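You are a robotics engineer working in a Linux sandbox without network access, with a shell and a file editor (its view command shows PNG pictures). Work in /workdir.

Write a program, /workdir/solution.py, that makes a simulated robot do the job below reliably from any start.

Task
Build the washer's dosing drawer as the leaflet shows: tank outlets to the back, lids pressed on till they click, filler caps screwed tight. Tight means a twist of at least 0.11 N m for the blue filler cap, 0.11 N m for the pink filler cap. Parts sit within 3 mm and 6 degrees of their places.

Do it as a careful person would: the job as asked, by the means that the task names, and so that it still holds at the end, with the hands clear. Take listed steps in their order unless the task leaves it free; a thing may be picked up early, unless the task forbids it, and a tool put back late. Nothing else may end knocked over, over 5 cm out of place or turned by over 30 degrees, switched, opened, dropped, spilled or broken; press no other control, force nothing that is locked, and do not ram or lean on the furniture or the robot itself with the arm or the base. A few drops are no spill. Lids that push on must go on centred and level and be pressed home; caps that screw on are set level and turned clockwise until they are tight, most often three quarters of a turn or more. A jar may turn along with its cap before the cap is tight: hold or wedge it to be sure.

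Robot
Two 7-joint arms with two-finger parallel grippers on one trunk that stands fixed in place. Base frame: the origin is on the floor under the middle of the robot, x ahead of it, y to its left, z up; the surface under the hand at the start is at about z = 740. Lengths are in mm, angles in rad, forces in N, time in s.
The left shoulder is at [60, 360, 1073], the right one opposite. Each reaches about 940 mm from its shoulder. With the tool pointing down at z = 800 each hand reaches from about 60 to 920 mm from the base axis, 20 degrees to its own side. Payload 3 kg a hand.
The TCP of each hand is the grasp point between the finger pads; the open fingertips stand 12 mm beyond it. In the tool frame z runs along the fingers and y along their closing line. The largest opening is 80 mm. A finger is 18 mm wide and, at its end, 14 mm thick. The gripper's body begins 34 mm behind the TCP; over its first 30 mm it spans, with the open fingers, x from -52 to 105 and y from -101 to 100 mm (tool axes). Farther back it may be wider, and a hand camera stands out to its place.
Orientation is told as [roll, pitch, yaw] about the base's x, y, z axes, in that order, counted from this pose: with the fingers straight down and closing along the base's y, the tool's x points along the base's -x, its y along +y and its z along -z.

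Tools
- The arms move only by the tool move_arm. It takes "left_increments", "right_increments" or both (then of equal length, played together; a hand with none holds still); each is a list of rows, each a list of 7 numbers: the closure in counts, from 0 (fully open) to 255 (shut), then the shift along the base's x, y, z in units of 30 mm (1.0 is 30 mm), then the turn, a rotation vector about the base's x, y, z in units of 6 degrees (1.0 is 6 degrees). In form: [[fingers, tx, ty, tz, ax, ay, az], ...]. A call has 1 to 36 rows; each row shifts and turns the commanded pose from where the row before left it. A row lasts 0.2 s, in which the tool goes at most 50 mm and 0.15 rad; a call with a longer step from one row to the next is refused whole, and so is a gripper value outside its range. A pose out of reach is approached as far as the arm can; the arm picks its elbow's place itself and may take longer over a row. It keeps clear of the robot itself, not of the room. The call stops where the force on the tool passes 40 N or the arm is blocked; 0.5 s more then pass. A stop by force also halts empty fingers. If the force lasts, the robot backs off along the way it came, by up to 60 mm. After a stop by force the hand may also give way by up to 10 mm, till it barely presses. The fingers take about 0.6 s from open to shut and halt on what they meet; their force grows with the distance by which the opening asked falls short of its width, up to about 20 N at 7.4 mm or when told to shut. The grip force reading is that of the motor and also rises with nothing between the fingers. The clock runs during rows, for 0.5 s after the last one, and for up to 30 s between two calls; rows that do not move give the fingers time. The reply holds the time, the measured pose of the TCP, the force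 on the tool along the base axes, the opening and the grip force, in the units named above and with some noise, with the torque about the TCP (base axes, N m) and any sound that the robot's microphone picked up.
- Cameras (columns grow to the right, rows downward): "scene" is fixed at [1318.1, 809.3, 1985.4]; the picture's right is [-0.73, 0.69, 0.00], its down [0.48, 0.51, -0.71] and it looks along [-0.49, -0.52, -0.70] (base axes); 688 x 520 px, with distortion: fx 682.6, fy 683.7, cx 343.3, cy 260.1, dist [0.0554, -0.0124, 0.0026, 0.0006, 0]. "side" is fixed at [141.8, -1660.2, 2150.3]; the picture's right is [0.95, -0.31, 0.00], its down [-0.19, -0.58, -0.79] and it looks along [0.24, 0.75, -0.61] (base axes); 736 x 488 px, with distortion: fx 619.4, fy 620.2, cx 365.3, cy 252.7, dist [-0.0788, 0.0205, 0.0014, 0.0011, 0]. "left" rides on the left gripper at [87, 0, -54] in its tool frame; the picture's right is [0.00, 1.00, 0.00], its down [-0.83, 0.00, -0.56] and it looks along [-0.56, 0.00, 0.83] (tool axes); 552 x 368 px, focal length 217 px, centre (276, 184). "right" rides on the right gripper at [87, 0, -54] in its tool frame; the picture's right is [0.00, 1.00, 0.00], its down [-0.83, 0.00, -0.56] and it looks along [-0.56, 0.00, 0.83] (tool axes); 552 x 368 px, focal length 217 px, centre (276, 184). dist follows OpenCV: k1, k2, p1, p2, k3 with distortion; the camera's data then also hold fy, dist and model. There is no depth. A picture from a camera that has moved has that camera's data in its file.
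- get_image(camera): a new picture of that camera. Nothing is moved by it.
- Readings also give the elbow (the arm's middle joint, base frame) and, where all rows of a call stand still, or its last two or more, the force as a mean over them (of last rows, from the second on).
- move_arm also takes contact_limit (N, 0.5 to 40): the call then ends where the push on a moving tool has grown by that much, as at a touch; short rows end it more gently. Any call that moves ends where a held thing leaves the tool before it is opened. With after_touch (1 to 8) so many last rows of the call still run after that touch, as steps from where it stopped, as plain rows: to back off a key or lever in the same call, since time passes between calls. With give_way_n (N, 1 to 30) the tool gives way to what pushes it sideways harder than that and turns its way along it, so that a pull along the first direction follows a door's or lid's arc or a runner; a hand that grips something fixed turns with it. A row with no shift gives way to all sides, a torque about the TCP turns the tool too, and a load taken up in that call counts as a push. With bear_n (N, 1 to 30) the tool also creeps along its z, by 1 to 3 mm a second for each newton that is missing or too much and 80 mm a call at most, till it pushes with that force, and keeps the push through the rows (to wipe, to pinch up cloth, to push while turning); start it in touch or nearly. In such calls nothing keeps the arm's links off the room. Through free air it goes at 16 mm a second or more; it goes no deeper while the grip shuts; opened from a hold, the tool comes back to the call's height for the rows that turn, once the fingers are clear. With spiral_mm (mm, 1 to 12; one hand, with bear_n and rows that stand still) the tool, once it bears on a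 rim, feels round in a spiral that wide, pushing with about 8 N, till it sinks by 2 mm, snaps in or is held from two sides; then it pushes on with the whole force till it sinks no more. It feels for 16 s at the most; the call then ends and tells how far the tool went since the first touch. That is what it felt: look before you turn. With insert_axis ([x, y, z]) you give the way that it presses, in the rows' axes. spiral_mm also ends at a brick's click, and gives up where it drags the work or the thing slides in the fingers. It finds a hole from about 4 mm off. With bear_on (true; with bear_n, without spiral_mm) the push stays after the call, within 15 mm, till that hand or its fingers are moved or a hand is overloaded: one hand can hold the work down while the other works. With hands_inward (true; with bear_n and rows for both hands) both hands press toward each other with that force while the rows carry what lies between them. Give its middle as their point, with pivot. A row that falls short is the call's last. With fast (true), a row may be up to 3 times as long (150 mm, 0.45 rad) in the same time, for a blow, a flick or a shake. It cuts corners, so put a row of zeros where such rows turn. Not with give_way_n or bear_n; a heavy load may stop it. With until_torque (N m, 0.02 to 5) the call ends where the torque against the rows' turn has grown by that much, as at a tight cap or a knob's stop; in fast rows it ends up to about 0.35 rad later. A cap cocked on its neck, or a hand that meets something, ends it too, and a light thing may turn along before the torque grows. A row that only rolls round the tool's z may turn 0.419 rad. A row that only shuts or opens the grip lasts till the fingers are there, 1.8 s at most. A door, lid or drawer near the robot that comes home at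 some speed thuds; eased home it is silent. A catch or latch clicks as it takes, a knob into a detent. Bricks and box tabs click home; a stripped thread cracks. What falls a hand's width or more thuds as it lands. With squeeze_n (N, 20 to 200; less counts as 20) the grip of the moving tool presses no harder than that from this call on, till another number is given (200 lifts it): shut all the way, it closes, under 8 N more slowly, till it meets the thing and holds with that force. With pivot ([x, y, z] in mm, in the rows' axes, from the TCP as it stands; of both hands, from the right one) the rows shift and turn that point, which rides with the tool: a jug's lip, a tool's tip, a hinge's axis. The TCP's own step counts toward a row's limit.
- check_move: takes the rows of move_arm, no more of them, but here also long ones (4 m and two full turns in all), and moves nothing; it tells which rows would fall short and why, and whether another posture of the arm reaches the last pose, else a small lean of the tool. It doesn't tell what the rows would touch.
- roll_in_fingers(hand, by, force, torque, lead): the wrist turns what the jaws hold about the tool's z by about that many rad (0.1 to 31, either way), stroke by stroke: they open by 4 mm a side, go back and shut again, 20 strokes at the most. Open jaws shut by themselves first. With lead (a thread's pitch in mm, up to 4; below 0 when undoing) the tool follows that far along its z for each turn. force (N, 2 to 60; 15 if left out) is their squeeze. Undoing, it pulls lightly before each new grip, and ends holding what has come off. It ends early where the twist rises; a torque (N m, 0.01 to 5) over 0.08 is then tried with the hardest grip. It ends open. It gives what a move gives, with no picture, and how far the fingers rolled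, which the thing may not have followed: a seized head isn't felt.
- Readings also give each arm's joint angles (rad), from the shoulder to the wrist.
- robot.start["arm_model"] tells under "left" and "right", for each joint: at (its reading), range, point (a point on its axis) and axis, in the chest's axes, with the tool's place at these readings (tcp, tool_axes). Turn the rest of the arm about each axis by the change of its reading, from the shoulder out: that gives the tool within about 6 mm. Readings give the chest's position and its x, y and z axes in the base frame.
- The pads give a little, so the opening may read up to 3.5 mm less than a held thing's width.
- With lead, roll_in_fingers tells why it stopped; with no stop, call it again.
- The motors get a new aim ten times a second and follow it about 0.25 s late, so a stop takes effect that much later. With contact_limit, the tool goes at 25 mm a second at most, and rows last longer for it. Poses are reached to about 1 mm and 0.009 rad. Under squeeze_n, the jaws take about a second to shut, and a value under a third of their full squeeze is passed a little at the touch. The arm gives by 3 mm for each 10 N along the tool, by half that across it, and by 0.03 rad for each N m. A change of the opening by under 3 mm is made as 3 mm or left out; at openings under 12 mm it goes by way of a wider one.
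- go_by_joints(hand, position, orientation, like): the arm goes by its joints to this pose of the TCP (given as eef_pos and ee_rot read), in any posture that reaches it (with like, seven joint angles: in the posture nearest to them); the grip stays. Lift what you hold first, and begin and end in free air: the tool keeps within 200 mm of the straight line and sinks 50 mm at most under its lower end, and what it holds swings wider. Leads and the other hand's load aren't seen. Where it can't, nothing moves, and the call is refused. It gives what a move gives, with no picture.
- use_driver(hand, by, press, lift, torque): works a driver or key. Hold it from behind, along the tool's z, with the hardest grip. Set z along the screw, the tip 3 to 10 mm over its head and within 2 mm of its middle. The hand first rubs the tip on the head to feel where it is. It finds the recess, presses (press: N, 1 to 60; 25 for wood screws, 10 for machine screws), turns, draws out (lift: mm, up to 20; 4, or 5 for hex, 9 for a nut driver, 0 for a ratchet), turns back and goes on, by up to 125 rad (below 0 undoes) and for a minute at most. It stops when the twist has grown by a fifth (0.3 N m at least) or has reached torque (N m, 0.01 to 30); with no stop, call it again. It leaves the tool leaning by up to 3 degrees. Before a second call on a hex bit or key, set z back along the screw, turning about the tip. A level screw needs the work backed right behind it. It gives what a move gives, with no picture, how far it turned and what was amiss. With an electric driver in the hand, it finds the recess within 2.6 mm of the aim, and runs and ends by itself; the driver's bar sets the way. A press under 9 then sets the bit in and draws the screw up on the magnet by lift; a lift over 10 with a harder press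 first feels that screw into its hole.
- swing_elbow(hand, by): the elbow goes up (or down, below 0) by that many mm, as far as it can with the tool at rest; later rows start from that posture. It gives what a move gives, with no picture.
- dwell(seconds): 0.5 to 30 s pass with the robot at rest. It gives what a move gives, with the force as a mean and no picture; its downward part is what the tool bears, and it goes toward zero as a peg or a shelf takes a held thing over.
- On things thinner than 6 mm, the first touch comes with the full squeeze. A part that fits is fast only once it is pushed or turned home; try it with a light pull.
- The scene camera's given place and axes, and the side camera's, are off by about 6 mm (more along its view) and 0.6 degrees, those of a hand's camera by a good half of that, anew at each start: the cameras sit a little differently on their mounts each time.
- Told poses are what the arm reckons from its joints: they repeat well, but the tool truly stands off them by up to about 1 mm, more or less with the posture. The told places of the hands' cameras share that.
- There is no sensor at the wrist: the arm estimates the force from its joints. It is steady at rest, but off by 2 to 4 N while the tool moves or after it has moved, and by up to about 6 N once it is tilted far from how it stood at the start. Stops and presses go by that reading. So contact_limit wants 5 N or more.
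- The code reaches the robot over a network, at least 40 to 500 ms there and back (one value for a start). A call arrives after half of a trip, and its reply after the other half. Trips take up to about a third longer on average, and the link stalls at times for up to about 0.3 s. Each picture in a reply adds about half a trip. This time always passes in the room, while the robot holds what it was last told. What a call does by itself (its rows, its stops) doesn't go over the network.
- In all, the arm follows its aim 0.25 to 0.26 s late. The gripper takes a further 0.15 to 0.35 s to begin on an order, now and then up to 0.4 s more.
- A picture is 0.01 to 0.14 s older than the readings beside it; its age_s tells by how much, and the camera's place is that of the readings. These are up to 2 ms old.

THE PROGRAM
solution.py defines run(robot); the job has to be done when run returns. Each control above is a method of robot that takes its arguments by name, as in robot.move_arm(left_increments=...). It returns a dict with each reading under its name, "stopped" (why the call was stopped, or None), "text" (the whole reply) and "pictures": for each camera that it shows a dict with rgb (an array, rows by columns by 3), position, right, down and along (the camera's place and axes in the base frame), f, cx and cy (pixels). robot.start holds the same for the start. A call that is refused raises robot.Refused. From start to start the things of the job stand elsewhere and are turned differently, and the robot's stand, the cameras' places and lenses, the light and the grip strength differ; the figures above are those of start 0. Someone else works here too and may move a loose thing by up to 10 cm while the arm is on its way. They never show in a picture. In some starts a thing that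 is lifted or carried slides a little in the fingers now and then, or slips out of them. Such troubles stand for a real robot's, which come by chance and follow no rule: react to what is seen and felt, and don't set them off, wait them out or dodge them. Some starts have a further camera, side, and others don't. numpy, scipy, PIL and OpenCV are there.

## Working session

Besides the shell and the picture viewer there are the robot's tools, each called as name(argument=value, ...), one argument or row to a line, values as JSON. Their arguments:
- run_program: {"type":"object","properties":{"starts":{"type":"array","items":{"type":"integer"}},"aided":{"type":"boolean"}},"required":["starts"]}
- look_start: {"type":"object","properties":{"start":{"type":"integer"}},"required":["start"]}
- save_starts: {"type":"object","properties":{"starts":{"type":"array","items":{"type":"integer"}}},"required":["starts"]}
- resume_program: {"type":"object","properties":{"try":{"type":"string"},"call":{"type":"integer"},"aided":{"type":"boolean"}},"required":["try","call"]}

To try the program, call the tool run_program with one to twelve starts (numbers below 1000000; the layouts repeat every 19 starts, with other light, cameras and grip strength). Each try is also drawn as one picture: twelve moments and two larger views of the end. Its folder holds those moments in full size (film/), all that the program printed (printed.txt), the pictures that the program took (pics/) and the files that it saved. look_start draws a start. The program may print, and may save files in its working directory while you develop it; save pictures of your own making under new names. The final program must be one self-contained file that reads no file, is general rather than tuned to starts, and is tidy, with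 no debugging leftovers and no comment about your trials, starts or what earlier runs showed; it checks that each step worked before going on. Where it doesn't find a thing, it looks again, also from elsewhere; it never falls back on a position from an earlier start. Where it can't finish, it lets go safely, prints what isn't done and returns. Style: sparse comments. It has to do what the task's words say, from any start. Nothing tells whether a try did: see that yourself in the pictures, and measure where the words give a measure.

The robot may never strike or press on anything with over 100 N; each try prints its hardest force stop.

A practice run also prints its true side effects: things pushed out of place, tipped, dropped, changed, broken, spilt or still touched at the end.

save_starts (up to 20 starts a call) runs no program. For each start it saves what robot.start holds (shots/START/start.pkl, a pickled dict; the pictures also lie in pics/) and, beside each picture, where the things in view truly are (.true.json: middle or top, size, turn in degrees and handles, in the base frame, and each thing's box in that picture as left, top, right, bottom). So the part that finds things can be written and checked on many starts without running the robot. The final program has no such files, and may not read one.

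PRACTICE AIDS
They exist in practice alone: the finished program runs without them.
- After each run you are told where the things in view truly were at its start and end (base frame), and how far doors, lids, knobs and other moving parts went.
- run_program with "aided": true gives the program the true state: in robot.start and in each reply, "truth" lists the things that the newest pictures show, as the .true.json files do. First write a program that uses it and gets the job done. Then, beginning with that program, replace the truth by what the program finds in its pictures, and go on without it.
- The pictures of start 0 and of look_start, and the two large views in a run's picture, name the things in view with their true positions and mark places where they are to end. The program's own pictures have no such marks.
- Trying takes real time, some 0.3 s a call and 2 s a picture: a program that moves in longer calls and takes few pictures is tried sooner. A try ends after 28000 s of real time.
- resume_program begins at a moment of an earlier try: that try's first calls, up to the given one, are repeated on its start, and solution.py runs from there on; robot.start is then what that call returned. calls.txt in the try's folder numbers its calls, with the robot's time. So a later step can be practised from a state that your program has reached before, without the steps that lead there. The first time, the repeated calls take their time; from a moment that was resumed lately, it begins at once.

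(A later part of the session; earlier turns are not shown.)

```bash
cd /workdir; cat w/src/a_model.py
```

```text
"""Builds the washer's dosing drawer with two arms, guided by the hand cameras.

Lengths are in mm and angles in degrees. A pose is a 4 x 4 matrix. A part's frame has its origin
in the middle of its underside, x across and y to the back. A hand's frame has its origin at the
TCP, y along the closing line and z up the fingers.
"""
import contextlib
import functools
import itertools
from collections import Counter, namedtuple

import cv2
import numpy as np
from numpy.linalg import inv, norm
from scipy.spatial.transform import Rotation

TABLE = 740.0
TRAY = TABLE + 4


class Trouble(Exception):
    """A step went wrong and may be tried again."""


def frame(x=0.0, y=0.0, z=0.0, yaw=0.0, pitch=0.0, roll=0.0):
    pose = np.eye(4)
    pose[:3, :3] = Rotation.from_euler('xyz', [roll, pitch, yaw], degrees=True).as_matrix()
    pose[:3, 3] = x, y, z
    return pose


def twist(step):
    pose = frame(*step[:3])
    pose[:3, :3] = Rotation.from_rotvec(step[3:], degrees=True).as_matrix()
    return pose


def untwist(pose):
    return np.r_[pose[:3, 3], Rotation.from_matrix(pose[:3, :3]).as_rotvec(degrees=True)]


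def carry(pose, points):
    return points @ pose[:3, :3].T + pose[:3, 3]


def heading(pose):
    return np.degrees(np.arctan2(pose[1, 0] - pose[0, 1], pose[0, 0] + pose[1, 1]))


def tilt(pose):
    return np.degrees(np.arccos(np.clip(pose[2, 2], -1, 1)))


def raised(pose, by):
    return frame(z=by) @ pose


def at_height(pose, z):
    return raised(pose, z - pose[2, 3])


def about(point, motion):
    return frame(*point) @ motion @ frame(*-point)


def close(pose, other, distance, angle):
    step = untwist(inv(pose) @ other)
    return norm(step[:3]) < distance and norm(step[3:]) < angle


def wrap(angle, middle=0.0):
    return (angle - middle + 180) % 360 - 180 + middle


def ramp(value, low, high):
    return np.clip((value - low) / (high - low), 0, 1)


def spread(low, high, gap):
    count = max(1, round((high - low) / gap))
    return low + (high - low) * (np.arange(count) + 0.5) / count


# ---------------------------------------------------------------- shapes

PALE, DARK, BLUE, PINK, YELLOW, TEAL, ANY = range(7)


class Shape:
    """Boxes (x0, x1, y0, y1, z0, z1, colour) and upright drums (x, y, r, bore, z0, z1, colour).

    turns: how often it looks the same in a turn, 0 if round; ribs: heights of rings on the first drum.
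    """

    def __init__(self, boxes=(), drums=(), turns=1, ribs=()):
        self.boxes = np.array(boxes, float).reshape(-1, 7)
        self.drums = np.array(drums, float).reshape(-1, 7)
        self.spans = np.sort(self.boxes[:, :6].reshape(-1, 3, 2))
        self.turns, self.ribs = turns, ribs
        self.points = self.skin = None

    def sampled(self):
        if self.points is None:
            self.points, self.tangents = self._edges()
            self.skin, self.normals, self.colours = self._skin()
            self.radius = norm(self.skin[:, :2], axis=1).max()
            self.height = self.points[:, 2].max()
        return self

    def _edges(self):
        points, tangents = [np.zeros((0, 3))], [np.zeros((0, 3))]
        for span, a in itertools.product(self.spans, range(3)):
            along, u, v = np.roll(np.eye(3), -a, axis=0)
            for i, j in itertools.product(span[(a + 1) % 3], span[(a + 2) % 3]):
                line = np.outer(spread(*span[a], 2.5), along) + i * u + j * v
                filled = sum(self.distance(line + 0.1 * (p * u + q * v)) <= 0
                             for p in (-1, 1) for q in (-1, 1))
                points.append(line[filled % 2 == 1])
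                tangents.append(np.tile(along, (len(points[-1]), 1)))
        for x, y, r, bore, z0, z1, _ in self.drums:
            for size, z in itertools.product({r, bore} - {0}, (z0, z1)):
                a = spread(0, 2 * np.pi, 1.7 / size)
                points.append(np.c_[x + size * np.cos(a), y + size * np.sin(a), z + 0 * a])
                tangents.append(np.c_[-np.sin(a), np.cos(a), 0 * a])
        return np.vstack(points), np.vstack(tangents)

    def _skin(self):
        patches = []
        for span, colour in zip(self.spans, self.boxes[:, 6]):
            for a, side in itertools.product(range(3), (0, 1)):
                axes = [[span[b, side]] if b == a else spread(*span[b], 6) for b in range(3)]
                grid = np.array(list(itertools.product(*axes)))
                patches.append((grid, np.eye(3)[a] * (2 * side - 1), colour))
        for x, y, r, bore, z0, z1, colour in self.drums:
            a = spread(0, 2 * np.pi, min(0.5, 4 / r))
            out = np.c_[np.cos(a), np.sin(a), 0 * a]
            patches += [((x, y, z) + r * out, out, colour) for z in spread(z0, z1, 5)]
            for size in spread(bore, r, 4):
                patches += [((x, y, z0) + size * out, (0, 0, -1), colour),
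                            ((x, y, z1) + size * out, (0, 0, 1), colour)]
        rows = np.vstack([np.c_[p, np.broadcast_to(n, p.shape), np.full(len(p), c)] for p, n, c in patches])
        rows = rows[self.distance(rows[:, :3] + 0.1 * rows[:, 3:6]) > 0]
        return rows[:, :3], rows[:, 3:6], rows[:, 6].astype(int)

    def distance(self, points):
        """How far each point lies outside the shape; below zero inside."""
        gaps = [np.full(len(points), np.inf)]
        outs = [np.maximum(span[:, 0] - points, points - span[:, 1]) for span in self.spans]
        for x, y, r, bore, z0, z1, _ in self.drums:
            out = norm(points[:, :2] - (x, y), axis=1)
            outs.append(np.c_[np.maximum(out - r, bore - out if bore else -r),
                              np.maximum(z0 - points[:, 2], points[:, 2] - z1)])
        gaps += [norm(out.clip(0), axis=1) + out.max(1).clip(None, 0) for out in outs]
        return np.min(gaps, axis=0)

    def middle(self, pose):
        return carry(pose, np.array([0, 0, self.sampled().height / 2]))

    def bottom(self, pose):
        return carry(pose, self.sampled().points)[:, 2].min()

    def top(self, pose):
        return carry(pose, self.sampled().points)[:, 2].max()

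    def outline(self, eye):
        """Edge points and their tangents, with the flanks and ribs of the drums as seen from the eye."""
        points, tangents = [self.sampled().points], [self.tangents]
        for x, y, r, _, z0, z1, _ in self.drums:
            way = eye[:2] - (x, y)
            half = np.arccos(r / max(r, norm(way)))
            z = spread(z0, z1, 2)
            for a in np.arctan2(way[1], way[0]) + np.array([-half, half]):
                points.append(np.c_[x + r * np.cos(a) + 0 * z, y + r * np.sin(a) + 0 * z, z])
                tangents.append(np.tile([0, 0, 1.0], (len(z), 1)))
        for z in self.ribs:
            if abs(eye[2] - z) < 0.6 * norm(eye[:2]):
                r, a = self.drums[0, 2], np.arctan2(eye[1], eye[0]) + spread(-0.4, 0.4, 0.115)
                points.append(np.c_[r * np.cos(a), r * np.sin(a), z + 0 * a])
                tangents.append(np.c_[-np.sin(a), np.cos(a), 0 * a])
        return np.vstack(points), np.vstack(tangents)

    def hides(self, points, eye, grow=-0.15):
        ray = eye - points
        ray[np.abs(ray) < 1e-9] = 1e-9
        hit = np.zeros(len(points), bool)
        for span in self.spans:
            a, b = (span[:, 0] - grow - points) / ray, (span[:, 1] + grow - points) / ray
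            hit |= np.minimum(a, b).max(1).clip(0) < np.maximum(a, b).min(1).clip(None, 1)
        for x, y, r, bore, z0, z1, _ in self.drums:
            a, b = (z0 - grow - points[:, 2]) / ray[:, 2], (z1 + grow - points[:, 2]) / ray[:, 2]
            first, last = np.minimum(a, b).clip(0), np.maximum(a, b).clip(None, 1)
            start, way = points[:, :2] - (x, y), ray[:, :2]
            nearest = np.clip(-(start * way).sum(1) / (way * way).sum(1), first, last)
            out = [norm(start + way * t[:, None], axis=1) for t in (nearest, first, last)]
            hit |= (first < last) & (out[0] < r + grow) & (np.maximum(out[1], out[2]) > bore - grow - (bore == 0))
        return hit


def pair(*boxes):
    return [b for box in boxes for b in (box, (-box[0], -box[1], *box[2:]))]


def joined(members):
    boxes = [b + np.r_[np.repeat(at, 2), 0] for shape, at in members for b in shape.boxes]
    drums = [d + (at[0], at[1], 0, 0, at[2], at[2], 0) for shape, at in members for d in shape.drums]
    return Shape(boxes, drums)


def gap_between(shape, pose, other, other_pose):
    reach = [np.hypot(s.sampled().radius, s.height) for s in (shape, other)]
    if norm(pose[:3, 3] - other_pose[:3, 3]) > sum(reach) + 20:
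        return 20.0
    there = inv(other_pose) @ pose
    return min(other.distance(carry(there, shape.points)).min(), shape.distance(carry(inv(there), other.points)).min())


def tank_shape(colour):
    return Shape([(-27, 27, -65, 65, 0, 4, colour), (-24.4, 24.4, -65, -62.4, 4, 60, colour),
                  (-24.4, 24.4, 62.4, 65, 4, 60, colour), *pair((24.4, 27, -65, 65, 4, 60, colour)),
                  (-5.5, 5.5, 65, 80, 6, 16, ANY)],
                 [(0, -32, 3, 0, 4, 50.8, ANY), (0, 36, 12, 8.4, 4, 22.8, ANY)])


def lid_shape(colour):
    return Shape([(-27, 27, -65, 65, 3.6, 13.6, colour), (-24, 24, 51, 62, 0, 3.6, ANY), (-24, 24, -62, -51, 0, 3.6, ANY)],
                 [(0, 0, 11.8, 9, 13.6, 22.4, ANY), (0, 0, 9, 0, 3.5, 5, ANY)], turns=2)


def cap_shape(colour):
    return Shape(drums=[(0, 0, 16, 12.4, 0, 12.6, colour), (0, 0, 14.8, 0, 10, 13.8, colour)], turns=0)


@functools.lru_cache(64)
def finger_shape(opening):
    y = opening / 2
    return Shape([(-x, x, s * y, s * (y + thick), z0, z1, ANY) for s in (-1, 1)
                  for x, thick, z0, z1 in ((9, 14, -12, 6), (10, 19, 6, 14), (11, 26, 14, 34))])


TUB = Shape([(-92, 92, -69, 69, 0, 5, PALE), (-88.6, 88.6, -69, -65.6, 5, 36, PALE),
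             (-53, 53, 65.6, 69, 5, 36, PALE),
             *pair((88.6, 92, -69, 69, 5, 36, PALE), (30, 33.2, -65.6, 65.6, 5, 36, PALE),
                   (69, 88.6, 65.6, 69, 5, 36, PALE), (24, 30, -26.4, -22.5, 5, 34, PALE),
                   (24, 30, -15.5, -11.5, 5, 34, PALE), (45, 48.4, -77, -69, 0, 34, PALE),
                   (63.4, 67, -77, -69, 0, 34, PALE), (45, 67, -80.6, -77, 0, 34, PALE)),
             (-83, -38.7, -57.7, 57.7, 5, 5.4, BLUE), (38.7, 83, -57.7, 57.7, 5, 5.4, PINK)],
            [(0, 42, 8, 4, 5, 21, PALE)])
FLAP = Shape([(-29.5, 29.5, -3, 3, 0, 48, TEAL)], turns=2)
FLOAT = Shape(drums=[(0, 0, 13, 3.7, 1.6, 14.3, YELLOW), (0, 0, 11.4, 5.4, 0, 15.9, YELLOW)], turns=0)
TUBE = Shape(drums=[(0, 0, 8, 0, 1.6, 46.4, DARK), (0, 0, 6.4, 0, 0, 48, DARK)], turns=0, ribs=range(6, 43, 3))
FRONT = Shape([(-97.7, 97.7, -7, 7, 0, 68, PALE), (-45, 45, -17.7, -7, 0, 12.6, PALE),
               *pair((49.2, 63.2, 7, 18.2, 35, 40, PALE), (49.2, 63.2, 12, 18.2, 11, 35, PALE))])
RIM = Shape([*pair((124.5, 129.5, -134.5, 134.5, 0, 11.5, ANY)), (-124.5, 124.5, 129.5, 134.5, 0, 11.5, ANY),
             (-124.5, 124.5, -134.5, -129.5, 0, 11.5, ANY)], turns=2)
HOLDER = Shape(pair((13, 23, 3.5, 8, 0, 12, ANY), (13, 23, -8, -3.5, 0, 12, ANY)))
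PALM = Shape([(-105, 52, -101, 101, 34, 110, ANY)])
```

```bash
cd /workdir; cat w/src/b_vision.py
```

```text
# ---------------------------------------------------------------- seeing

ON_TABLE = np.array([1, 1, 0.02, 0.02, 0.02, 1])
HUES = {BLUE: (148, 0.10, 0.22), PINK: (32, 0.02, 0.10), YELLOW: (-54, 0.15, 0.35), TEAL: (177, 0.12, 0.3)}


def sample(picture, pixels, how=cv2.INTER_LINEAR):
    return cv2.remap(picture, pixels.astype(np.float32), None, how)


class View:
    """A hand camera's picture, with the place it was taken from."""

    def __init__(self, picture, hand):
        axes = np.column_stack([picture['right'], picture['down'], picture['along']])
        self.told = frame(*picture['position'])
        self.told[:3, :3] = Rotation.from_matrix(axes).as_matrix()
        self.hand, self.tool = hand, hand.pose
        self.fingers = finger_shape(round(hand.opening, 1))
        self.focus, self.centre = picture['f'], np.array([picture['cx'], picture['cy']]) - 0.5
        self.rgb = np.asarray(picture['rgb'])
        self.limit = np.array([self.rgb.shape[1] - 4, self.rgb.shape[0] * 0.92])
        levels = self.rgb.astype(np.float32)
        self.slopes = [cv2.Sobel(levels, -1, 1, 0) / 8, cv2.Sobel(levels, -1, 0, 1) / 8]
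        self.faint = 1.2 + 0.02 * cv2.blur(levels.mean(2), (7, 7)) + 1.5 * np.median(norm(self.slopes[0], axis=2))
        self.colours = self._colours(levels)
        self.free = np.ones(self.rgb.shape[:2], np.float32)
        for span in self.fingers.spans:
            corners = np.array(list(itertools.product(*(span + (-1.5, 1.5)))))
            hull = cv2.convexHull(self.pixels(carry(inv(self.pose) @ self.tool, corners)).astype(np.int32))
            cv2.fillConvexPoly(self.free, hull, 0)
        self.free[int(self.limit[1]):] = 0
        self.layers = {}

    @property
    def pose(self):
        return self.told @ self.hand.mount

    @staticmethod
    def _colours(sharp):
        """How well each pixel goes with each colour, once the colour cast is taken out."""
        levels = cv2.GaussianBlur(sharp, (0, 0), 0.8)
        red, green, blue = np.log(levels + 12).transpose(2, 0, 1)
        chroma = (red - (green + blue) / 2) + 0.866j * (blue - green)
        plain = chroma[(levels.min(2) > 70) & (levels.min(2) < 235) & (np.abs(chroma) < 0.22)]
        cast = np.median(plain.real) + 1j * np.median(plain.imag)
        for reach in (0.1, 0.06, 0.04):
            cast = np.append(plain[np.abs(plain - cast) < reach], cast).mean()
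        chroma = chroma - cast
        burnt = ramp(levels.max(2), 243, 252) * ramp(levels.min(2), 185, 215)
        strength, bright = np.abs(chroma), levels.mean(2)
        maps = {PALE: ramp(strength, 0.16, 0.08), ANY: np.ones_like(bright)}
        around = cv2.medianBlur(bright.astype(np.uint8), 71) + 8.0
        ripple = cv2.morphologyEx(cv2.blur(np.abs(sharp.mean(2) - bright), (3, 3)), cv2.MORPH_OPEN, np.ones((6, 6)))
        ribbed = ramp(ripple / (bright + 40), 0.02, 0.05)
        maps[DARK] = np.maximum(ramp(bright / around, 0.95, 0.65), ribbed) * ramp(strength, 0.25, 0.15)
        for colour, (hue, low, high) in HUES.items():
            off = np.abs(wrap(np.angle(chroma, deg=True) - hue))
            match = ramp(strength, low, high) * (ramp(off, 60, 30) if colour == PINK else ramp(off, 26, 13))
            maps[colour] = np.maximum(match, burnt * (0.55 if colour == PINK else 0.3))
        return [maps[colour].astype(np.float32) for colour in range(ANY + 1)]

    def pixels(self, points):
        return points[..., :2] / points[..., 2:].clip(1) * self.focus + self.centre

    def visible(self, points, shape, pose, others):
        """Indices of those points of the shape that show in the picture."""
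        uv = self.pixels(carry(inv(self.pose) @ pose, points))
        shown = np.flatnonzero(((uv > 3) & (uv < self.limit)).all(1))
        blocks = [(shape, pose, -0.15), (self.fingers, self.tool, 1.2)] + [(*other, 0.8) for other in others]
        for block, at, grow in blocks:
            eye = (inv(at) @ self.pose)[:3, 3]
            shown = shown[~block.hides(carry(inv(at) @ pose, points[shown]), eye, grow)]
        return shown

    def edges(self, shape, pose, others=()):
        """The edge points that show, their pixels and the edges' normals in the picture."""
        seen = inv(self.pose) @ pose
        points, tangents = shape.outline(inv(seen)[:3, 3])
        shown = self.visible(points, shape, pose, others)
        points, tangents = points[shown], tangents[shown]
        uv = self.pixels(carry(seen, points))
        way = self.pixels(carry(seen, points + 0.1 * tangents)) - uv
        length = norm(way, axis=1)
        keep = length * carry(seen, points)[:, 2] > 0.03 * self.focus
        return points[keep], uv[keep], way[keep, ::-1] * (-1, 1) / length[keep, None]

    def profiles(self, uv, normals, offsets):
        """Steepness of the picture across each edge point, at the given offsets in pixels."""
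        at = uv[:, None] + offsets[:, None] * normals[:, None]
        across, down = (sample(slope, at, cv2.INTER_CUBIC) for slope in self.slopes)
        nx, ny = normals.T[:, :, None, None]
        return (norm(across * nx + down * ny, axis=2) - 0.6 * norm(down * nx - across * ny, axis=2)).clip(0)

    def colour_match(self, shape, pose, others):
        """For each colour of the shape, how well its visible skin goes with it."""
        seen = inv(self.pose) @ pose
        facing = ((inv(seen)[:3, 3] - shape.sampled().skin) * shape.normals).sum(1) > 25
        shown = np.flatnonzero(facing & (shape.colours != ANY))
        shown = shown[self.visible(shape.skin[shown], shape, pose, others)]
        u, v = self.pixels(carry(seen, shape.skin[shown])).round().astype(int).T
        colours = shape.colours[shown]
        return {c: self.colours[c][v, u][colours == c] for c in set(colours)}

    def discount(self, things):
        """Makes the edges that these things account for count less."""
        known = np.zeros_like(self.faint)
        for thing in things:
            for u, v in self.edges(*thing, [other for other in things if other is not thing])[1].round():
                cv2.circle(known, (int(u), int(v)), 2, 1, -1)
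        steepness = cv2.dilate(np.hypot(*(norm(slope, axis=2) for slope in self.slopes)), np.ones((3, 3)))
        self.faint = np.maximum(self.faint, 1.3 * known * steepness)

    def plan(self, xs, ys, z):
        """Pixels of a level grid at height z."""
        grid = np.dstack([*np.meshgrid(xs, ys), np.full((len(ys), len(xs)), z)])
        return self.pixels(carry(inv(self.pose), grid))

    def layer(self, xs, ys, z, kind):
        """A colour's map, or below zero that of the edges, on a level grid; and where it is valid."""
        key = (xs[0], ys[0], len(xs), len(ys), round(z, 1), kind)
        if key not in self.layers:
            uv = self.plan(xs, ys, z)
            free = sample(self.free, uv)
            self.layers[key] = free * (sample(self.colours[kind], uv) if kind >= 0 else self.grain(xs, ys, z)), free
        return self.layers[key]

    def grain(self, xs, ys, z):
        """Edges on a level grid as complex numbers, whose angle is twice that of the edge's normal."""
        cell = round(xs[1] - xs[0])
        uv = self.plan(*(np.arange(len(a) * cell) + a[0] - (cell - 1) / 2 for a in (xs, ys)), z)
        plan = sample(self.rgb, uv).astype(np.float32)
        across, along = cv2.Sobel(plan, -1, 1, 0) / 8, cv2.Sobel(plan, -1, 0, 1) / 8
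        xx, yy, xy = ((a * b) @ np.ones(3, np.float32) for a, b in ((across, across), (along, along), (across, along)))
        field = np.dstack([xx - yy, 2 * xy]) / (xx + yy + 2 * sample(self.faint, uv) ** 2 + 1)[..., None]
        field = cv2.resize(cv2.blur(field, (2 * cell - 3, 2 * cell - 3)), None, fx=1 / cell, fy=1 / cell,
                           interpolation=cv2.INTER_AREA)
        return field[..., 0] + 1j * field[..., 1]


class Edges:
    """A shape's edges in one view, with what the picture shows across each of them."""

    def __init__(self, view, shape, pose, others, reach):
        self.view = view
        points, uv, normals = view.edges(shape, pose, others)
        self.count = len(points)
        if not self.count:
            return
        seen = inv(view.pose) @ pose
        at = carry(seen, points)
        pull = view.focus / at[:, 2:] * np.c_[normals, -(normals * at[:, :2]).sum(1) / at[:, 2]]
        own = pull @ seen[:3, :3]
        self.by_part = np.c_[own, np.radians(np.cross(points, own))]
        self.by_camera = -np.c_[pull, np.radians(np.cross(at, pull))]
        offsets = np.arange(-reach - 0.5, reach + 0.6, 0.5)
        steep = view.profiles(uv, normals, offsets)
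        before, here, after = steep[:, :-2], steep[:, 1:-1], steep[:, 2:]
        self.reach = reach
        self.offsets = offsets[1:-1] + 0.25 * (after - before) / np.maximum(2 * here - before - after, 1e-6)
        faint = sample(view.faint, uv[:, None])
        self.peaks = np.where((here >= before) & (here > after), here ** 2 / (here ** 2 + faint ** 2), 0)

    def support(self, steps, blur):
        """For each step of the part, how much of its edges would lie on edges of the picture."""
        spread_out = self.peaks.copy()
        for shift in range(1, int(4 * blur) + 1):
            faded = self.peaks * np.exp(-0.125 * (shift / blur) ** 2)
            spread_out[:, shift:] = np.maximum(spread_out[:, shift:], faded[:, :-shift])
            spread_out[:, :-shift] = np.maximum(spread_out[:, :-shift], faded[:, shift:])
        columns = (2 * (steps @ self.by_part.T + self.reach)).round().astype(int)
        return spread_out[np.arange(self.count), columns.clip(0, spread_out.shape[1] - 1)].sum(1)

    def matches(self, expected, blur):
        """The offset of the nearest picture edge for each point, and how far to trust it."""
        trust = self.peaks / (1 + ((self.offsets - expected[:, None]) / blur) ** 2) ** 2
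        best = np.arange(self.count), trust.argmax(1)
        return self.offsets[best], trust[best]


def edges_in(views, shape, pose, others, reach):
    found = [Edges(view, shape, pose, others, reach) for view in views]
    return [edges for edges in found if edges.count >= 8]


def slack_along(axes, slack):
    """Shifts and turns along the axes of a frame, restated for a part with these axes in it."""
    return np.sqrt(np.reshape(slack, (2, 3)) ** 2 @ axes[:3, :3] ** 2).ravel()


def fit(shape, guess, views, slack, others=()):
    """The pose near the guess at which the shape's edges meet those of the pictures.

    slack holds the likely error of the guess along and about the shape's own axes.
    """
    pose, slack = guess, np.array(slack, float)
    if not shape.turns:
        slack[5] = 0.01
    dice = np.random.default_rng(0)
    sets = edges_in(views, shape, pose, others, 16)
    if not sets:
        return guess
    total = sum(edges.count for edges in sets)
    best = np.zeros((1, 6))
    for width, blur in ((1.0, 1.5), (0.35, 1.0), (0.12, 0.7)):
        steps = np.vstack([best, best[dice.integers(len(best), size=1200)]
                           + width * slack * dice.standard_normal((1200, 6))])
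        score = sum(edges.support(steps, blur) for edges in sets) / total
        best = steps[np.argsort(0.002 * ((steps / slack) ** 2).sum(1) - score)[:12]]
    pose = pose @ twist(best[0])
    for blur in (1.5, 0.9):
        sets, step = edges_in(views, shape, pose, others, 4), np.zeros(6)
        for _ in range(5):
            weight = np.diag(2 / slack ** 2)
            pull = -weight @ untwist(inv(guess) @ pose)
            for edges in sets:
                offsets, trust = edges.matches(edges.by_part @ step, blur)
                weight = weight + edges.by_part.T * trust @ edges.by_part
                pull = pull + edges.by_part.T @ (trust * offsets)
            step = np.linalg.solve(weight, pull)
        pose = pose @ twist(step)
    return pose


def edge_match(shape, pose, views, others):
    sets = edges_in(views, shape, pose, others, 3)
    total = sum(edges.count for edges in sets)
    if total < 0.1 * len(shape.sampled().points) + 10:
        return 0.0
    return sum(edges.support(np.zeros((1, 6)), 0.6)[0] for edges in sets) / total


def likeness(shape, pose, views, others):
    """From 0 to 1, how well the pictures bear out the shape at this pose."""
    lines = edge_match(shape, pose, views, others)
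    shown = [view.colour_match(shape, pose, others) for view in views]
    hues = [np.concatenate([s[c] for s in shown if c in s]) for c in set().union(*shown)]
    if sum(map(len, hues)) < 6:
        return 0.0
    return lines * np.average([ramp(hue.mean(), -0.2, 0.7) for hue in hues], weights=[len(hue) ** 0.5 for hue in hues])


def stencil(shape, rest):
    """What shows of a resting shape from above: rows of x, y, height, map, weight and edge angle."""
    eye = carry(inv(rest), np.array([[0, 0, 1e5]]))[0]
    points, tangents = shape.outline(eye)
    tangents = tangents @ rest[:3, :3].T
    keep = np.abs(tangents[:, 2]) < 0.3
    for aside in ((-1, -1, 0), (1, 1, 0), (1, -1, 0), (-1, 1, 0)):
        keep &= ~shape.hides(points, eye + 2e4 * np.array(aside) @ rest[:3, :3], -0.4)
    lines = carry(rest, points[keep])
    rows = [np.c_[lines, np.full((len(lines), 2), (-1, 1 / len(lines))),
                  np.arctan2(tangents[keep, 1], tangents[keep, 0])]]
    keep = (shape.normals @ rest[2, :3] > 0.6) & (shape.colours != ANY) & ~shape.hides(shape.skin, eye)
    colours = set(shape.colours[keep])
    for colour in colours:
        patch = carry(rest, shape.skin[keep & (shape.colours == colour)])
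        rows.append(np.c_[patch, np.full((len(patch), 3), (colour, 0.4 / len(patch) / len(colours), 0))])
    for i, block in enumerate(rows):
        rows[i] = block[np.random.default_rng(0).permutation(len(block))[:40 if i else 130]]
        rows[i][:, 4] *= len(block) / len(rows[i])
    rows = np.vstack(rows)
    rows[:, 2] = 4 * np.round((rows[:, 2] - rows[:, 2].max()) / 4) + rows[:, 2].max()
    return rows


def scan(shape, rest, views, area, count=4):
    """Likely (score, pose) of a shape that rests like this somewhere in the area (x0, x1, y0, y1)."""
    rows = stencil(shape.sampled(), rest)
    size = norm(rows[:, :2], axis=1).max()
    cell = 2 if size < 50 else 3
    rim = int(np.hypot(shape.radius, shape.height) / cell) + 2
    xs, ys = (np.arange(low - rim * cell, high + rim * cell, cell) for low, high in (area[:2], area[2:]))
    maps = {}
    for z, kind in {(z, int(kind)) for z, kind in rows[:, 2:4]}:
        total, cover = (sum(layers) for layers in zip(*(view.layer(xs, ys, z, kind) for view in views)))
        maps[z, kind] = total / np.maximum(cover, min(len(views), 1.6))
    high, wide = len(ys) - 2 * rim, len(xs) - 2 * rim
    best, yaws = np.full((high, wide), -1, np.float32), np.zeros((high, wide))
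    turns = shape.turns if abs(rest[2, 2]) > 0.999 else 1
    for yaw in np.arange(0, 360 / turns, min(8, 90 * cell / size)) if turns else [0]:
        score = np.zeros((high, wide), np.float32)
        cells = (rows[:, :2] @ frame(yaw=yaw)[:2, :2].T / cell).round().astype(int) + rim
        for (i, j), (_, _, z, kind, weight, angle) in zip(cells, rows):
            layer = maps[z, kind][j:j + high, i:i + wide]
            if kind < 0:
                layer = (layer * np.complex64(-np.exp(-2j * (angle + np.radians(yaw))))).real
            score += np.float32(weight) * layer
        yaws[score > best] = yaw
        best = np.maximum(best, score)
    poses = []
    for _ in range(count):
        j, i = np.unravel_index(best.argmax(), best.shape)
        poses.append((best[j, i], frame(xs[i + rim], ys[j + rim], 0, yaws[j, i]) @ rest))
        cv2.circle(best, (int(i), int(j)), 6, -1, -1)
    return poses


def calibrate(hand, views, shape, pose, slack):
    """Finds how the camera really sits on the hand, from a thing seen from several sides."""
    loose = [slack, slack, slack, 0.1 * slack, 0.1 * slack, 0.4 * slack]
    weight = np.diag([0.05] * 3 + [5] * 3 + [0.01, 0.01, 2500, 25, 25, 0.01])
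    pull = -weight[:, :6] @ untwist(hand.mount)
    for view in views:
        seen = fit(shape, pose, [view], loose)
        if likeness(shape, seen, [view], []) < 0.45:
            continue
        edges = Edges(view, shape, seen, [], 3)
        offsets, trust = edges.matches(np.zeros(edges.count), 0.9)
        rows = np.c_[edges.by_camera, edges.by_part]
        weight += rows.T * trust @ rows
        pull += rows.T @ (trust * (offsets - edges.by_part @ untwist(inv(seen) @ pose)))
    steps = np.linalg.solve(weight, pull)
    hand.mount = hand.mount @ twist(steps[:6])
    for view in views:
        view.layers.clear()
    return pose @ twist(steps[6:])
```

```bash
cd /workdir; cat w/src/c_hand.py w/src/d_parts.py
```

```text
# ---------------------------------------------------------------- moving

CAMERA = np.array([-87.0, 0.0, 54.0])
SIGHT = np.array([0.33, 0.0, -0.944])


def backed(pose, by):
    """The hand's pose drawn back as nearly upward as its jaws allow."""
    up = np.array([0, 0, 1.0]) - pose[2, 1] * pose[:3, 1]
    return frame(*(by * up / norm(up))) @ pose


def hand_shapes(pose, opening):
    return [(finger_shape(round(opening)), pose), (PALM, pose)]


def room(pose, opening, things):
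    """Least gap between a hand at this pose and the things."""
    return min([gap_between(*piece, *thing) for thing in things for piece in hand_shapes(pose, opening)] + [20])


class Hand:
    def __init__(self, robot, side):
        self.robot, self.side = robot, side
        self.sign = 1 if side == 'left' else -1
        start = robot.start
        self.shoulder = start['chest position'] + np.dot(start['arm_model'][side]['point'][0], start['chest axes'])
        self.mount = np.eye(4)
        self.closure = 0.0
        self.load = self.hold = self.seen_hold = self.width = None
        self.heard = ''
        self.note(start)
        self.goal = self.pose

    def note(self, reply):
        roll, pitch, yaw = np.degrees(reply[self.side + '_ee_rot'])
        self.pose = frame(*reply[self.side + '_eef_pos'], yaw, pitch, roll)
        self.opening = reply[self.side + '_opening']
        self.stopped = reply['stopped']
        self.heard += ''.join(line for line in reply['text'].splitlines() if line.startswith('heard'))
        if self.load:
            part = self.load
            part.pose = self.pose @ inv(self.hold)
            if 'left the' in (self.stopped or '') or self.opening < 0.4 * self.width:
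                self.load, self.goal = None, self.pose
                raise Trouble(f'the {part.name} slipped out of the fingers')

    def free_yaw(self, pose):
        """The yaw at which the last joint is in the middle of its range."""
        way = pose[:3, 3] - self.shoulder
        return np.degrees(np.arctan2(way[1], way[0])) - 45 * self.sign

    def yaw(self, pose):
        return wrap(heading(pose), self.free_yaw(pose))

    def stretch(self, pose):
        """Distance from shoulder to wrist; the arm is straight at 719."""
        way = carry(pose, np.array([0, 0, 207])) - self.shoulder
        along = way @ pose[:3, 2]
        return np.hypot(along, norm(way - along * pose[:3, 2]) - 88)

    def reaches(self, pose):
        return 300 < self.stretch(pose) < 706 and abs(self.yaw(pose) - self.free_yaw(pose)) < 150

    def play(self, rows, **options):
        """Runs rows of (shift, turn); tells whether they ran to their end."""
        for first in range(0, len(rows), 36):
            batch = rows[first:first + 36]
            scaled = [[self.closure, *(row[:3] / 30), *(row[3:] / 6)] for row in batch]
            self.note(self.robot.move_arm(**{self.side + '_increments': np.array(scaled).tolist()}, **options))
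            if self.stopped:
                self.goal = self.pose
                return False
            for row in batch:
                place = self.goal[:3, 3] + row[:3]
                self.goal = twist(row) @ self.goal
                self.goal[:3, 3] = place
        return True

    def move(self, *path, stride=40, **options):
        """Goes straight from pose to pose, turning the way that the wrist allows."""
        poses = [self.goal]
        for target in path:
            ends = [np.r_[p[:3, 3], untwist(frame(yaw=-self.yaw(p)) @ p)[3:], self.yaw(p)] for p in (poses[-1], target)]
            way = ends[1] - ends[0]
            count = int(np.ceil(max(norm(way[:3]) / stride, (norm(way[3:6]) + abs(way[6])) / 8) - 0.002))
            for share in np.arange(1, count + 1) / max(count, 1):
                now = ends[0] + share * way
                poses.append(frame(*now[:3], now[6]) @ twist(np.r_[0, 0, 0, now[3:6]]))
        rows = [np.r_[b[:3, 3] - a[:3, 3], untwist(b @ inv(a))[3:]] for a, b in zip(poses, poses[1:])]
        return self.play(rows, **options)

    def go(self, *path, stride=40, within=2.5):
        """Moves through free air and makes sure of arriving."""
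        for _ in range(3):
            if not self.move(*path, stride=stride):
                raise Trouble(f'the {self.side} hand was stopped: {self.stopped}')
            miss = untwist(inv(path[-1]) @ self.pose)
            if norm(miss[:3]) < within and norm(miss[3:]) < 1.2:
                self.goal = self.goal @ twist(0.7 * miss)
                return
            self.goal, path = self.pose, path[-1:]
        raise Trouble(f'the {self.side} hand does not get there')

    def feel(self, target, force=8, stride=4):
        """Moves gently till it touches; tells whether the way was free."""
        return self.move(target, stride=stride, contact_limit=force)

    def wait(self, rows):
        self.play([np.zeros(6)] * rows)

    def jaws(self, opening):
        self.closure = float(np.clip(255 * (1 - opening / 80), 0, 255))
        self.wait(1)

    def roll(self, **options):
        reply = self.robot.roll_in_fingers(hand=self.side, **options)
        self.note(reply)
        self.goal = self.pose
        return abs(reply['fingers rolled'])

    def look(self):
        return View(self.robot.get_image(camera=self.side)['pictures'][self.side], self)

    def aimed(self, point, distance, yaw):
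        """A pose in reach from which the camera has the point in the middle of its free view."""
        for pitch in range(0, -45, -5):
            way = point - self.shoulder
            bearing = np.degrees(np.arctan2(way[1], way[0]))
            pose = frame(yaw=bearing, pitch=pitch) @ frame(yaw=yaw - bearing)
            pose[:3, 3] = point - carry(pose, CAMERA + distance * SIGHT)
            if self.stretch(pose) < 695:
                break
        return pose
# ---------------------------------------------------------------- the parts and where they are

WORKSPACE = (400, 1040, -640, 640)
ANY_WAY = range(0, 360, 15)
FLAT_RESTS = [(0, 0), (90, 0), (0, 90), (-90, 0), (0, -90), (180, 0)]
LEANING_RESTS = [rest for angle in (22, 45, 68, -22, -45, -68) for rest in ((angle, 0), (0, angle))]


class Part:
    """A part of the drawer.

    seat: its place on the parent; entry: how far over the seat it begins to engage; sign: the
    side whose tray holds it; grips, spare_grips: (hand pose on the part, width between the pads),
    the spare ones for a part that has fallen over; sure: the edge match that shows it seated.
    """

    def __init__(self, name, shape, grips, parent=None, seat=(0, 0, 0), entry=0.0, sign=0,
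                 spare_grips=(), reversible=False, sure=0.45):
        self.name, self.shape, self.grips, self.spare_grips = name, shape.sampled(), grips, spare_grips
        self.parent, self.entry, self.sign, self.sure = parent, entry, sign, sure
        self.seat = frame(*seat)
        self.in_tub = parent.in_tub @ self.seat if parent else np.eye(4)
        self.flips = [np.eye(4)] + [frame(z=self.shape.height, roll=180)] * reversible
        self.pose = None
        self.seated = parent is None
        self.done = self.fast = self.misfit = False
        self.turned = 0.0
        self.blocked = []

    def most_like(self, pose, other):
        """Of the poses that look the same as this one, the one that is turned most like the other."""
        pose = max((pose @ flip for flip in self.flips), key=lambda twin: twin[:3, 2] @ other[:3, 2])
        step = (0.01, 360, 180)[self.shape.turns]
        return pose @ frame(yaw=step * round(heading(inv(pose) @ other) / step))

    def low_end(self, hold):
        """The flip that names the held end of a reversible part its bottom."""
        return min(self.flips, key=lambda flip: (flip @ hold)[2, 3])

    def rests(self, angles):
        """Those of the (pitch, roll) that differ for this part, as poses on a floor at height 0."""
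        poses = [frame(pitch=pitch, roll=roll) for pitch, roll in angles
                 if (self.shape.turns == 1 or min(pitch, roll) >= 0) and (self.shape.turns or not roll)
                 and (pitch < 180 or len(self.flips) == 1)]
        return [raised(pose, -self.shape.bottom(pose)) for pose in poses]


def from_above(width, places, yaws=(90, -90)):
    return [(frame(*place, yaw), width) for place in places for yaw in yaws]


def from_below(width, places, yaws=(90, -90)):
    return [(frame(*place, yaw, 180), width) for place in places for yaw in yaws]


def from_aside(width, places, yaws, spins=(0,)):
    return [(frame(yaw=yaw) @ frame(*place, 0, -90) @ frame(yaw=spin), width)
            for place in places for yaw in yaws for spin in spins]


def around(pose, reach):
    x, y = pose[:2, 3]
    return x - reach, x + reach, y - reach, y + reach


class Bench:
    """The parts in the leaflet's order, and what is known of their places."""

    def __init__(self):
        self.tub = Part('tub', TUB, from_above(3, [(x, y, 34) for x in (-31.6, 31.6) for y in (10, 45, -48)])
                        + from_above(3, [(x, y, 34) for x in (-90.3, 90.3) for y in (0, 45, -45)])
                        + from_above(3, [(0, -67.3, 34), (0, 67.3, 36)], (0, 180)))
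        self.flap = Part('gel flap', FLAP, from_above(59, [(0, 0, 47)]), self.tub, (0, -19, 4), 31, -1,
                         from_aside(59, [(-10.5, 0, 13)], (90, -90)) + from_aside(48, [(-10.5, 0, 24)], (90, -90), (90, -90)), True)
        self.tanks, self.floats, self.tubes, self.lids, self.caps = [], [], [], [], []
        for name, colour, sign in (('blue', BLUE, 1), ('pink', PINK, -1)):
            tank = Part(f'{name} tank', tank_shape(colour), from_above(54, [(0, y, 51) for y in (3, 15, -10, 30, -25)]),
                        self.tub, (-61 * sign, 0, 4), 33, sign,
                        from_aside(60, [(-20, y, 30) for y in (-30, 30)], (0, 180), (90, -90)))
            lid = Part(f'{name} lid', lid_shape(colour), from_above(54, [(0, y, 17.5) for y in (0, 12, -12, 26, -26)])
                       + from_above(23.6, [(0, 0, 27)], ANY_WAY), tank, (0, 0, 56.4), 4, sign, from_below(54, [(0, y, 1) for y in (-28, 28)]), sure=0.55)
            self.tanks.append(tank)
            self.lids.append(lid)
            self.floats.append(Part(f'float of the {name} tank', FLOAT, from_above(26, [(0, 0, 14.5), (0, 0, 21)], ANY_WAY),
                                    tank, (0, -32, 4), 48, sign, from_aside(26, [(-6, 0, -2)], ANY_WAY), True))
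            self.tubes.append(Part(f'filter tube of the {name} tank', TUBE, from_above(16, [(0, 0, 42), (0, 0, 50)], ANY_WAY),
                                   tank, (0, 36, 4), 20, sign, from_aside(16, [(-5.5, 0, 12), (-9, 0, 12)], ANY_WAY)
                                   + from_aside(48, [(-6, 0, 24)], ANY_WAY, (90, -90)),                                   True, 0.34))
            self.caps.append(Part(f'{name} filler cap', cap_shape(colour), from_above(32, [(0, 0, 14.5), (0, 0, 21)], ANY_WAY),
                                  lid, (0, 0, 13.6), 10, sign,
                                  from_aside(32, [(-6, 0, -3)], ANY_WAY) + from_below(32, [(0, 0, -2)], ANY_WAY)))
        self.front = Part('drawer front', FRONT, from_above(14, [(0, 0, 64)], (0, 180)), self.tub, (0, -88.2, 0), 24, 1,
                          from_aside(68, [(-8, 0, 34)], (90, -90), (90, -90))
                          + from_aside(68, [(-85, 0, 34)], (0, 180), (90, -90)), sure=0.55)
        self.order = [self.flap, *self.tanks, self.floats[0], self.tubes[0], self.floats[1], self.tubes[1],
                      *self.lids, *self.caps, self.front]
        self.parts = [self.tub] + self.order
        self.trays, self.fixtures, self.wholes = {}, {}, {}

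    def things(self, *but):
        """Shapes and poses of all things whose place is known."""
        for part in self.order:
            if part.seated:
                part.pose = self.tub.pose @ part.in_tub
        return ([(part.shape, part.pose) for part in self.parts if part.pose is not None and part not in but]
                + [(RIM, tray) for tray in self.trays.values()] + list(self.fixtures.items()))

    def members(self, part):
        return [p for p in self.parts if p.seated] if part is self.tub else [part]

    def whole(self, part):
        """The part's shape; for the tub, with all that has been put into it."""
        members = tuple(self.members(part))
        if len(members) == 1:
            return part.shape
        if members not in self.wholes:
            self.wholes[members] = joined([(p.shape, p.in_tub[:3, 3]) for p in members]).sampled()
        return self.wholes[members]

    def floor(self, pose):
        on_tray = any((np.abs((inv(tray) @ pose)[:2, 3]) < 130).all() for tray in self.trays.values())
        return TRAY if on_tray else TABLE

    def seat(self, part):
        return self.tub.pose @ part.in_tub

    def least_merit(self, part):
        return 0.33 if len(self.members(part)) > 1 else 0.42

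    def find(self, part, views, area, slack=2.5):
        """Looks for the part, resting as it did before, and notes its pose; tells whether it shows."""
        shape, others = self.whole(part), self.things(*self.members(part))
        before = frame(z=TABLE if part is self.tub else TRAY) if part.pose is None else part.pose
        guesses = [pose for _, pose in scan(shape, frame(*-before[:2, 3]) @ before, views, area, 6 if shape.radius < 40 else 3)]
        if shape.turns == 1 and tilt(before) < 10:
            guesses += [guess @ frame(yaw=180) for guess in guesses]
        best, score = None, self.least_merit(part)
        for guess in guesses + [before] * (part.pose is not None):
            if guess is not before and any(gap_between(shape, guess, *other) < -3 for other in others if other[0] is not RIM):
                continue
            pose = fit(shape, guess, views, slack_along(before, slack * ON_TABLE), others)
            merit = likeness(shape, pose, views, others) + 0.06 * (guess is before)
            if merit > score:
                best, score = pose, merit
        if best is not None:
            part.pose = part.most_like(best, before)
        return best is not None

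    def find_tray(self, tank, views):
        others = self.things()
        guesses = [pose @ frame(yaw=yaw) for _, pose in scan(RIM, frame(z=TABLE), views, around(tank.pose, 110), 3)
                   for yaw in (0, 90)]
        poses = [fit(RIM, guess, views, 2.5 * ON_TABLE, others) for guess in guesses]
        self.trays[tank.sign] = max(poses, key=lambda pose: edge_match(RIM, pose, views, others))

    def footing(self, shape, pose, others):
        """Gap between the shape and the nearest thing that could bear it; below zero if sunk into one."""
        bottom = shape.bottom(pose)
        return min([bottom - np.clip(bottom, TABLE, self.floor(pose))] + [gap_between(shape, pose, *other) for other in others])

    def settle(self, part, guess, views):
        """(Merit, pose) of the part near the guess, free to lie in any way."""
        shape, others = self.whole(part), self.things(*self.members(part))
        pose = guess
        for slack in ((3, 3, 3, 6, 6, 4), (2, 2, 2, 3, 3, 2)):
            pose = part.most_like(fit(shape, pose, views, slack, others), np.eye(4))
        if not shape.turns:
            pose = pose @ frame(yaw=np.degrees(np.arctan2(pose[2, 1], pose[2, 0])))
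        merit = likeness(shape, pose, views, others)
        if tilt(pose) < 6 and abs(pose[2, 3] - self.floor(pose)) < 3:
            flat = fit(shape, frame(*pose[:2, 3], self.floor(pose), heading(pose)), views, ON_TABLE, others)
            merit, pose = max((merit, pose), (likeness(shape, flat, views, others) + 0.04, flat), key=lambda m: m[0])
        shown, unhidden = (sum(len(view.edges(shape, pose, things)[0]) for view in views) for things in (others, []))
        return merit * ramp(shown / (unhidden + 1), 0, 0.5) - 0.05 * max(0, abs(self.footing(shape, pose, others)) - 2.5), pose

    def trace(self, part, views, area, hints):
        """(Merit, pose) of the likeliest way in which the part may have come to lie in the area."""
        shape, others = self.whole(part), self.things(*self.members(part))
        levels = {TABLE + 2} | {8 * round(other.top(pose) / 8) for other, pose in others}
        rests = part.rests(FLAT_RESTS + LEANING_RESTS)
        if part is self.tub:
            levels, rests = [TABLE], rests[:1]
        best = 0, None

        def better(guess):
            return max(best, self.settle(part, guess, views), key=lambda result: result[0])

        for hint in hints:
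            best = better(hint)
        for rest in rests:
            if best[0] > 0.55:
                break
            top = stencil(shape, rest)[:, 2].max()
            guesses = [guess for level in levels
                       for guess in scan(shape, raised(rest, 4 * round((level + top) / 4) - top), views, area, 5)]
            poses = (pose for _, pose in sorted(guesses, key=lambda guess: -guess[0]))
            for pose in itertools.islice((pose for pose in poses if abs(self.footing(shape, pose, others)) < 6.5), 4):
                best = better(pose)
        middle = shape.middle(np.eye(4))
        nudges = [twist(step) for step in np.random.default_rng(0).normal(0, (4, 4, 4, 8, 8, 8), (16, 6))]
        for turn in (frame(pitch=90), frame(yaw=180), frame(pitch=180), frame(roll=180)):
            if best[0] > 0.2:
                best = better(best[1] @ about(middle, turn))
        for nudge in nudges:
            if 0.2 < best[0] < 0.55:
                best = better(best[1] @ about(middle, nudge))
        return best

    def sits(self, part, views):
        """Whether the pictures show the part in its place; a lid that has not clicked has to be exact."""
        distance, angle = (1.4, 1.2) if part.misfit else (2.5, 4)
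        seat, others = self.seat(part), self.things(part)
        pose = fit(part.shape, seat, views, (1.5, 1.5, 2, 1, 1, 1), others)
        step = untwist(inv(seat) @ pose) * (1, 1, 0.7, 1, 1, 1)
        return (norm(step[:3]) < distance and norm(step[3:]) < angle and likeness(part.shape, pose, views, others) > 0.18
                and (part.fast or edge_match(part.shape, pose, views, others) > part.sure))
```

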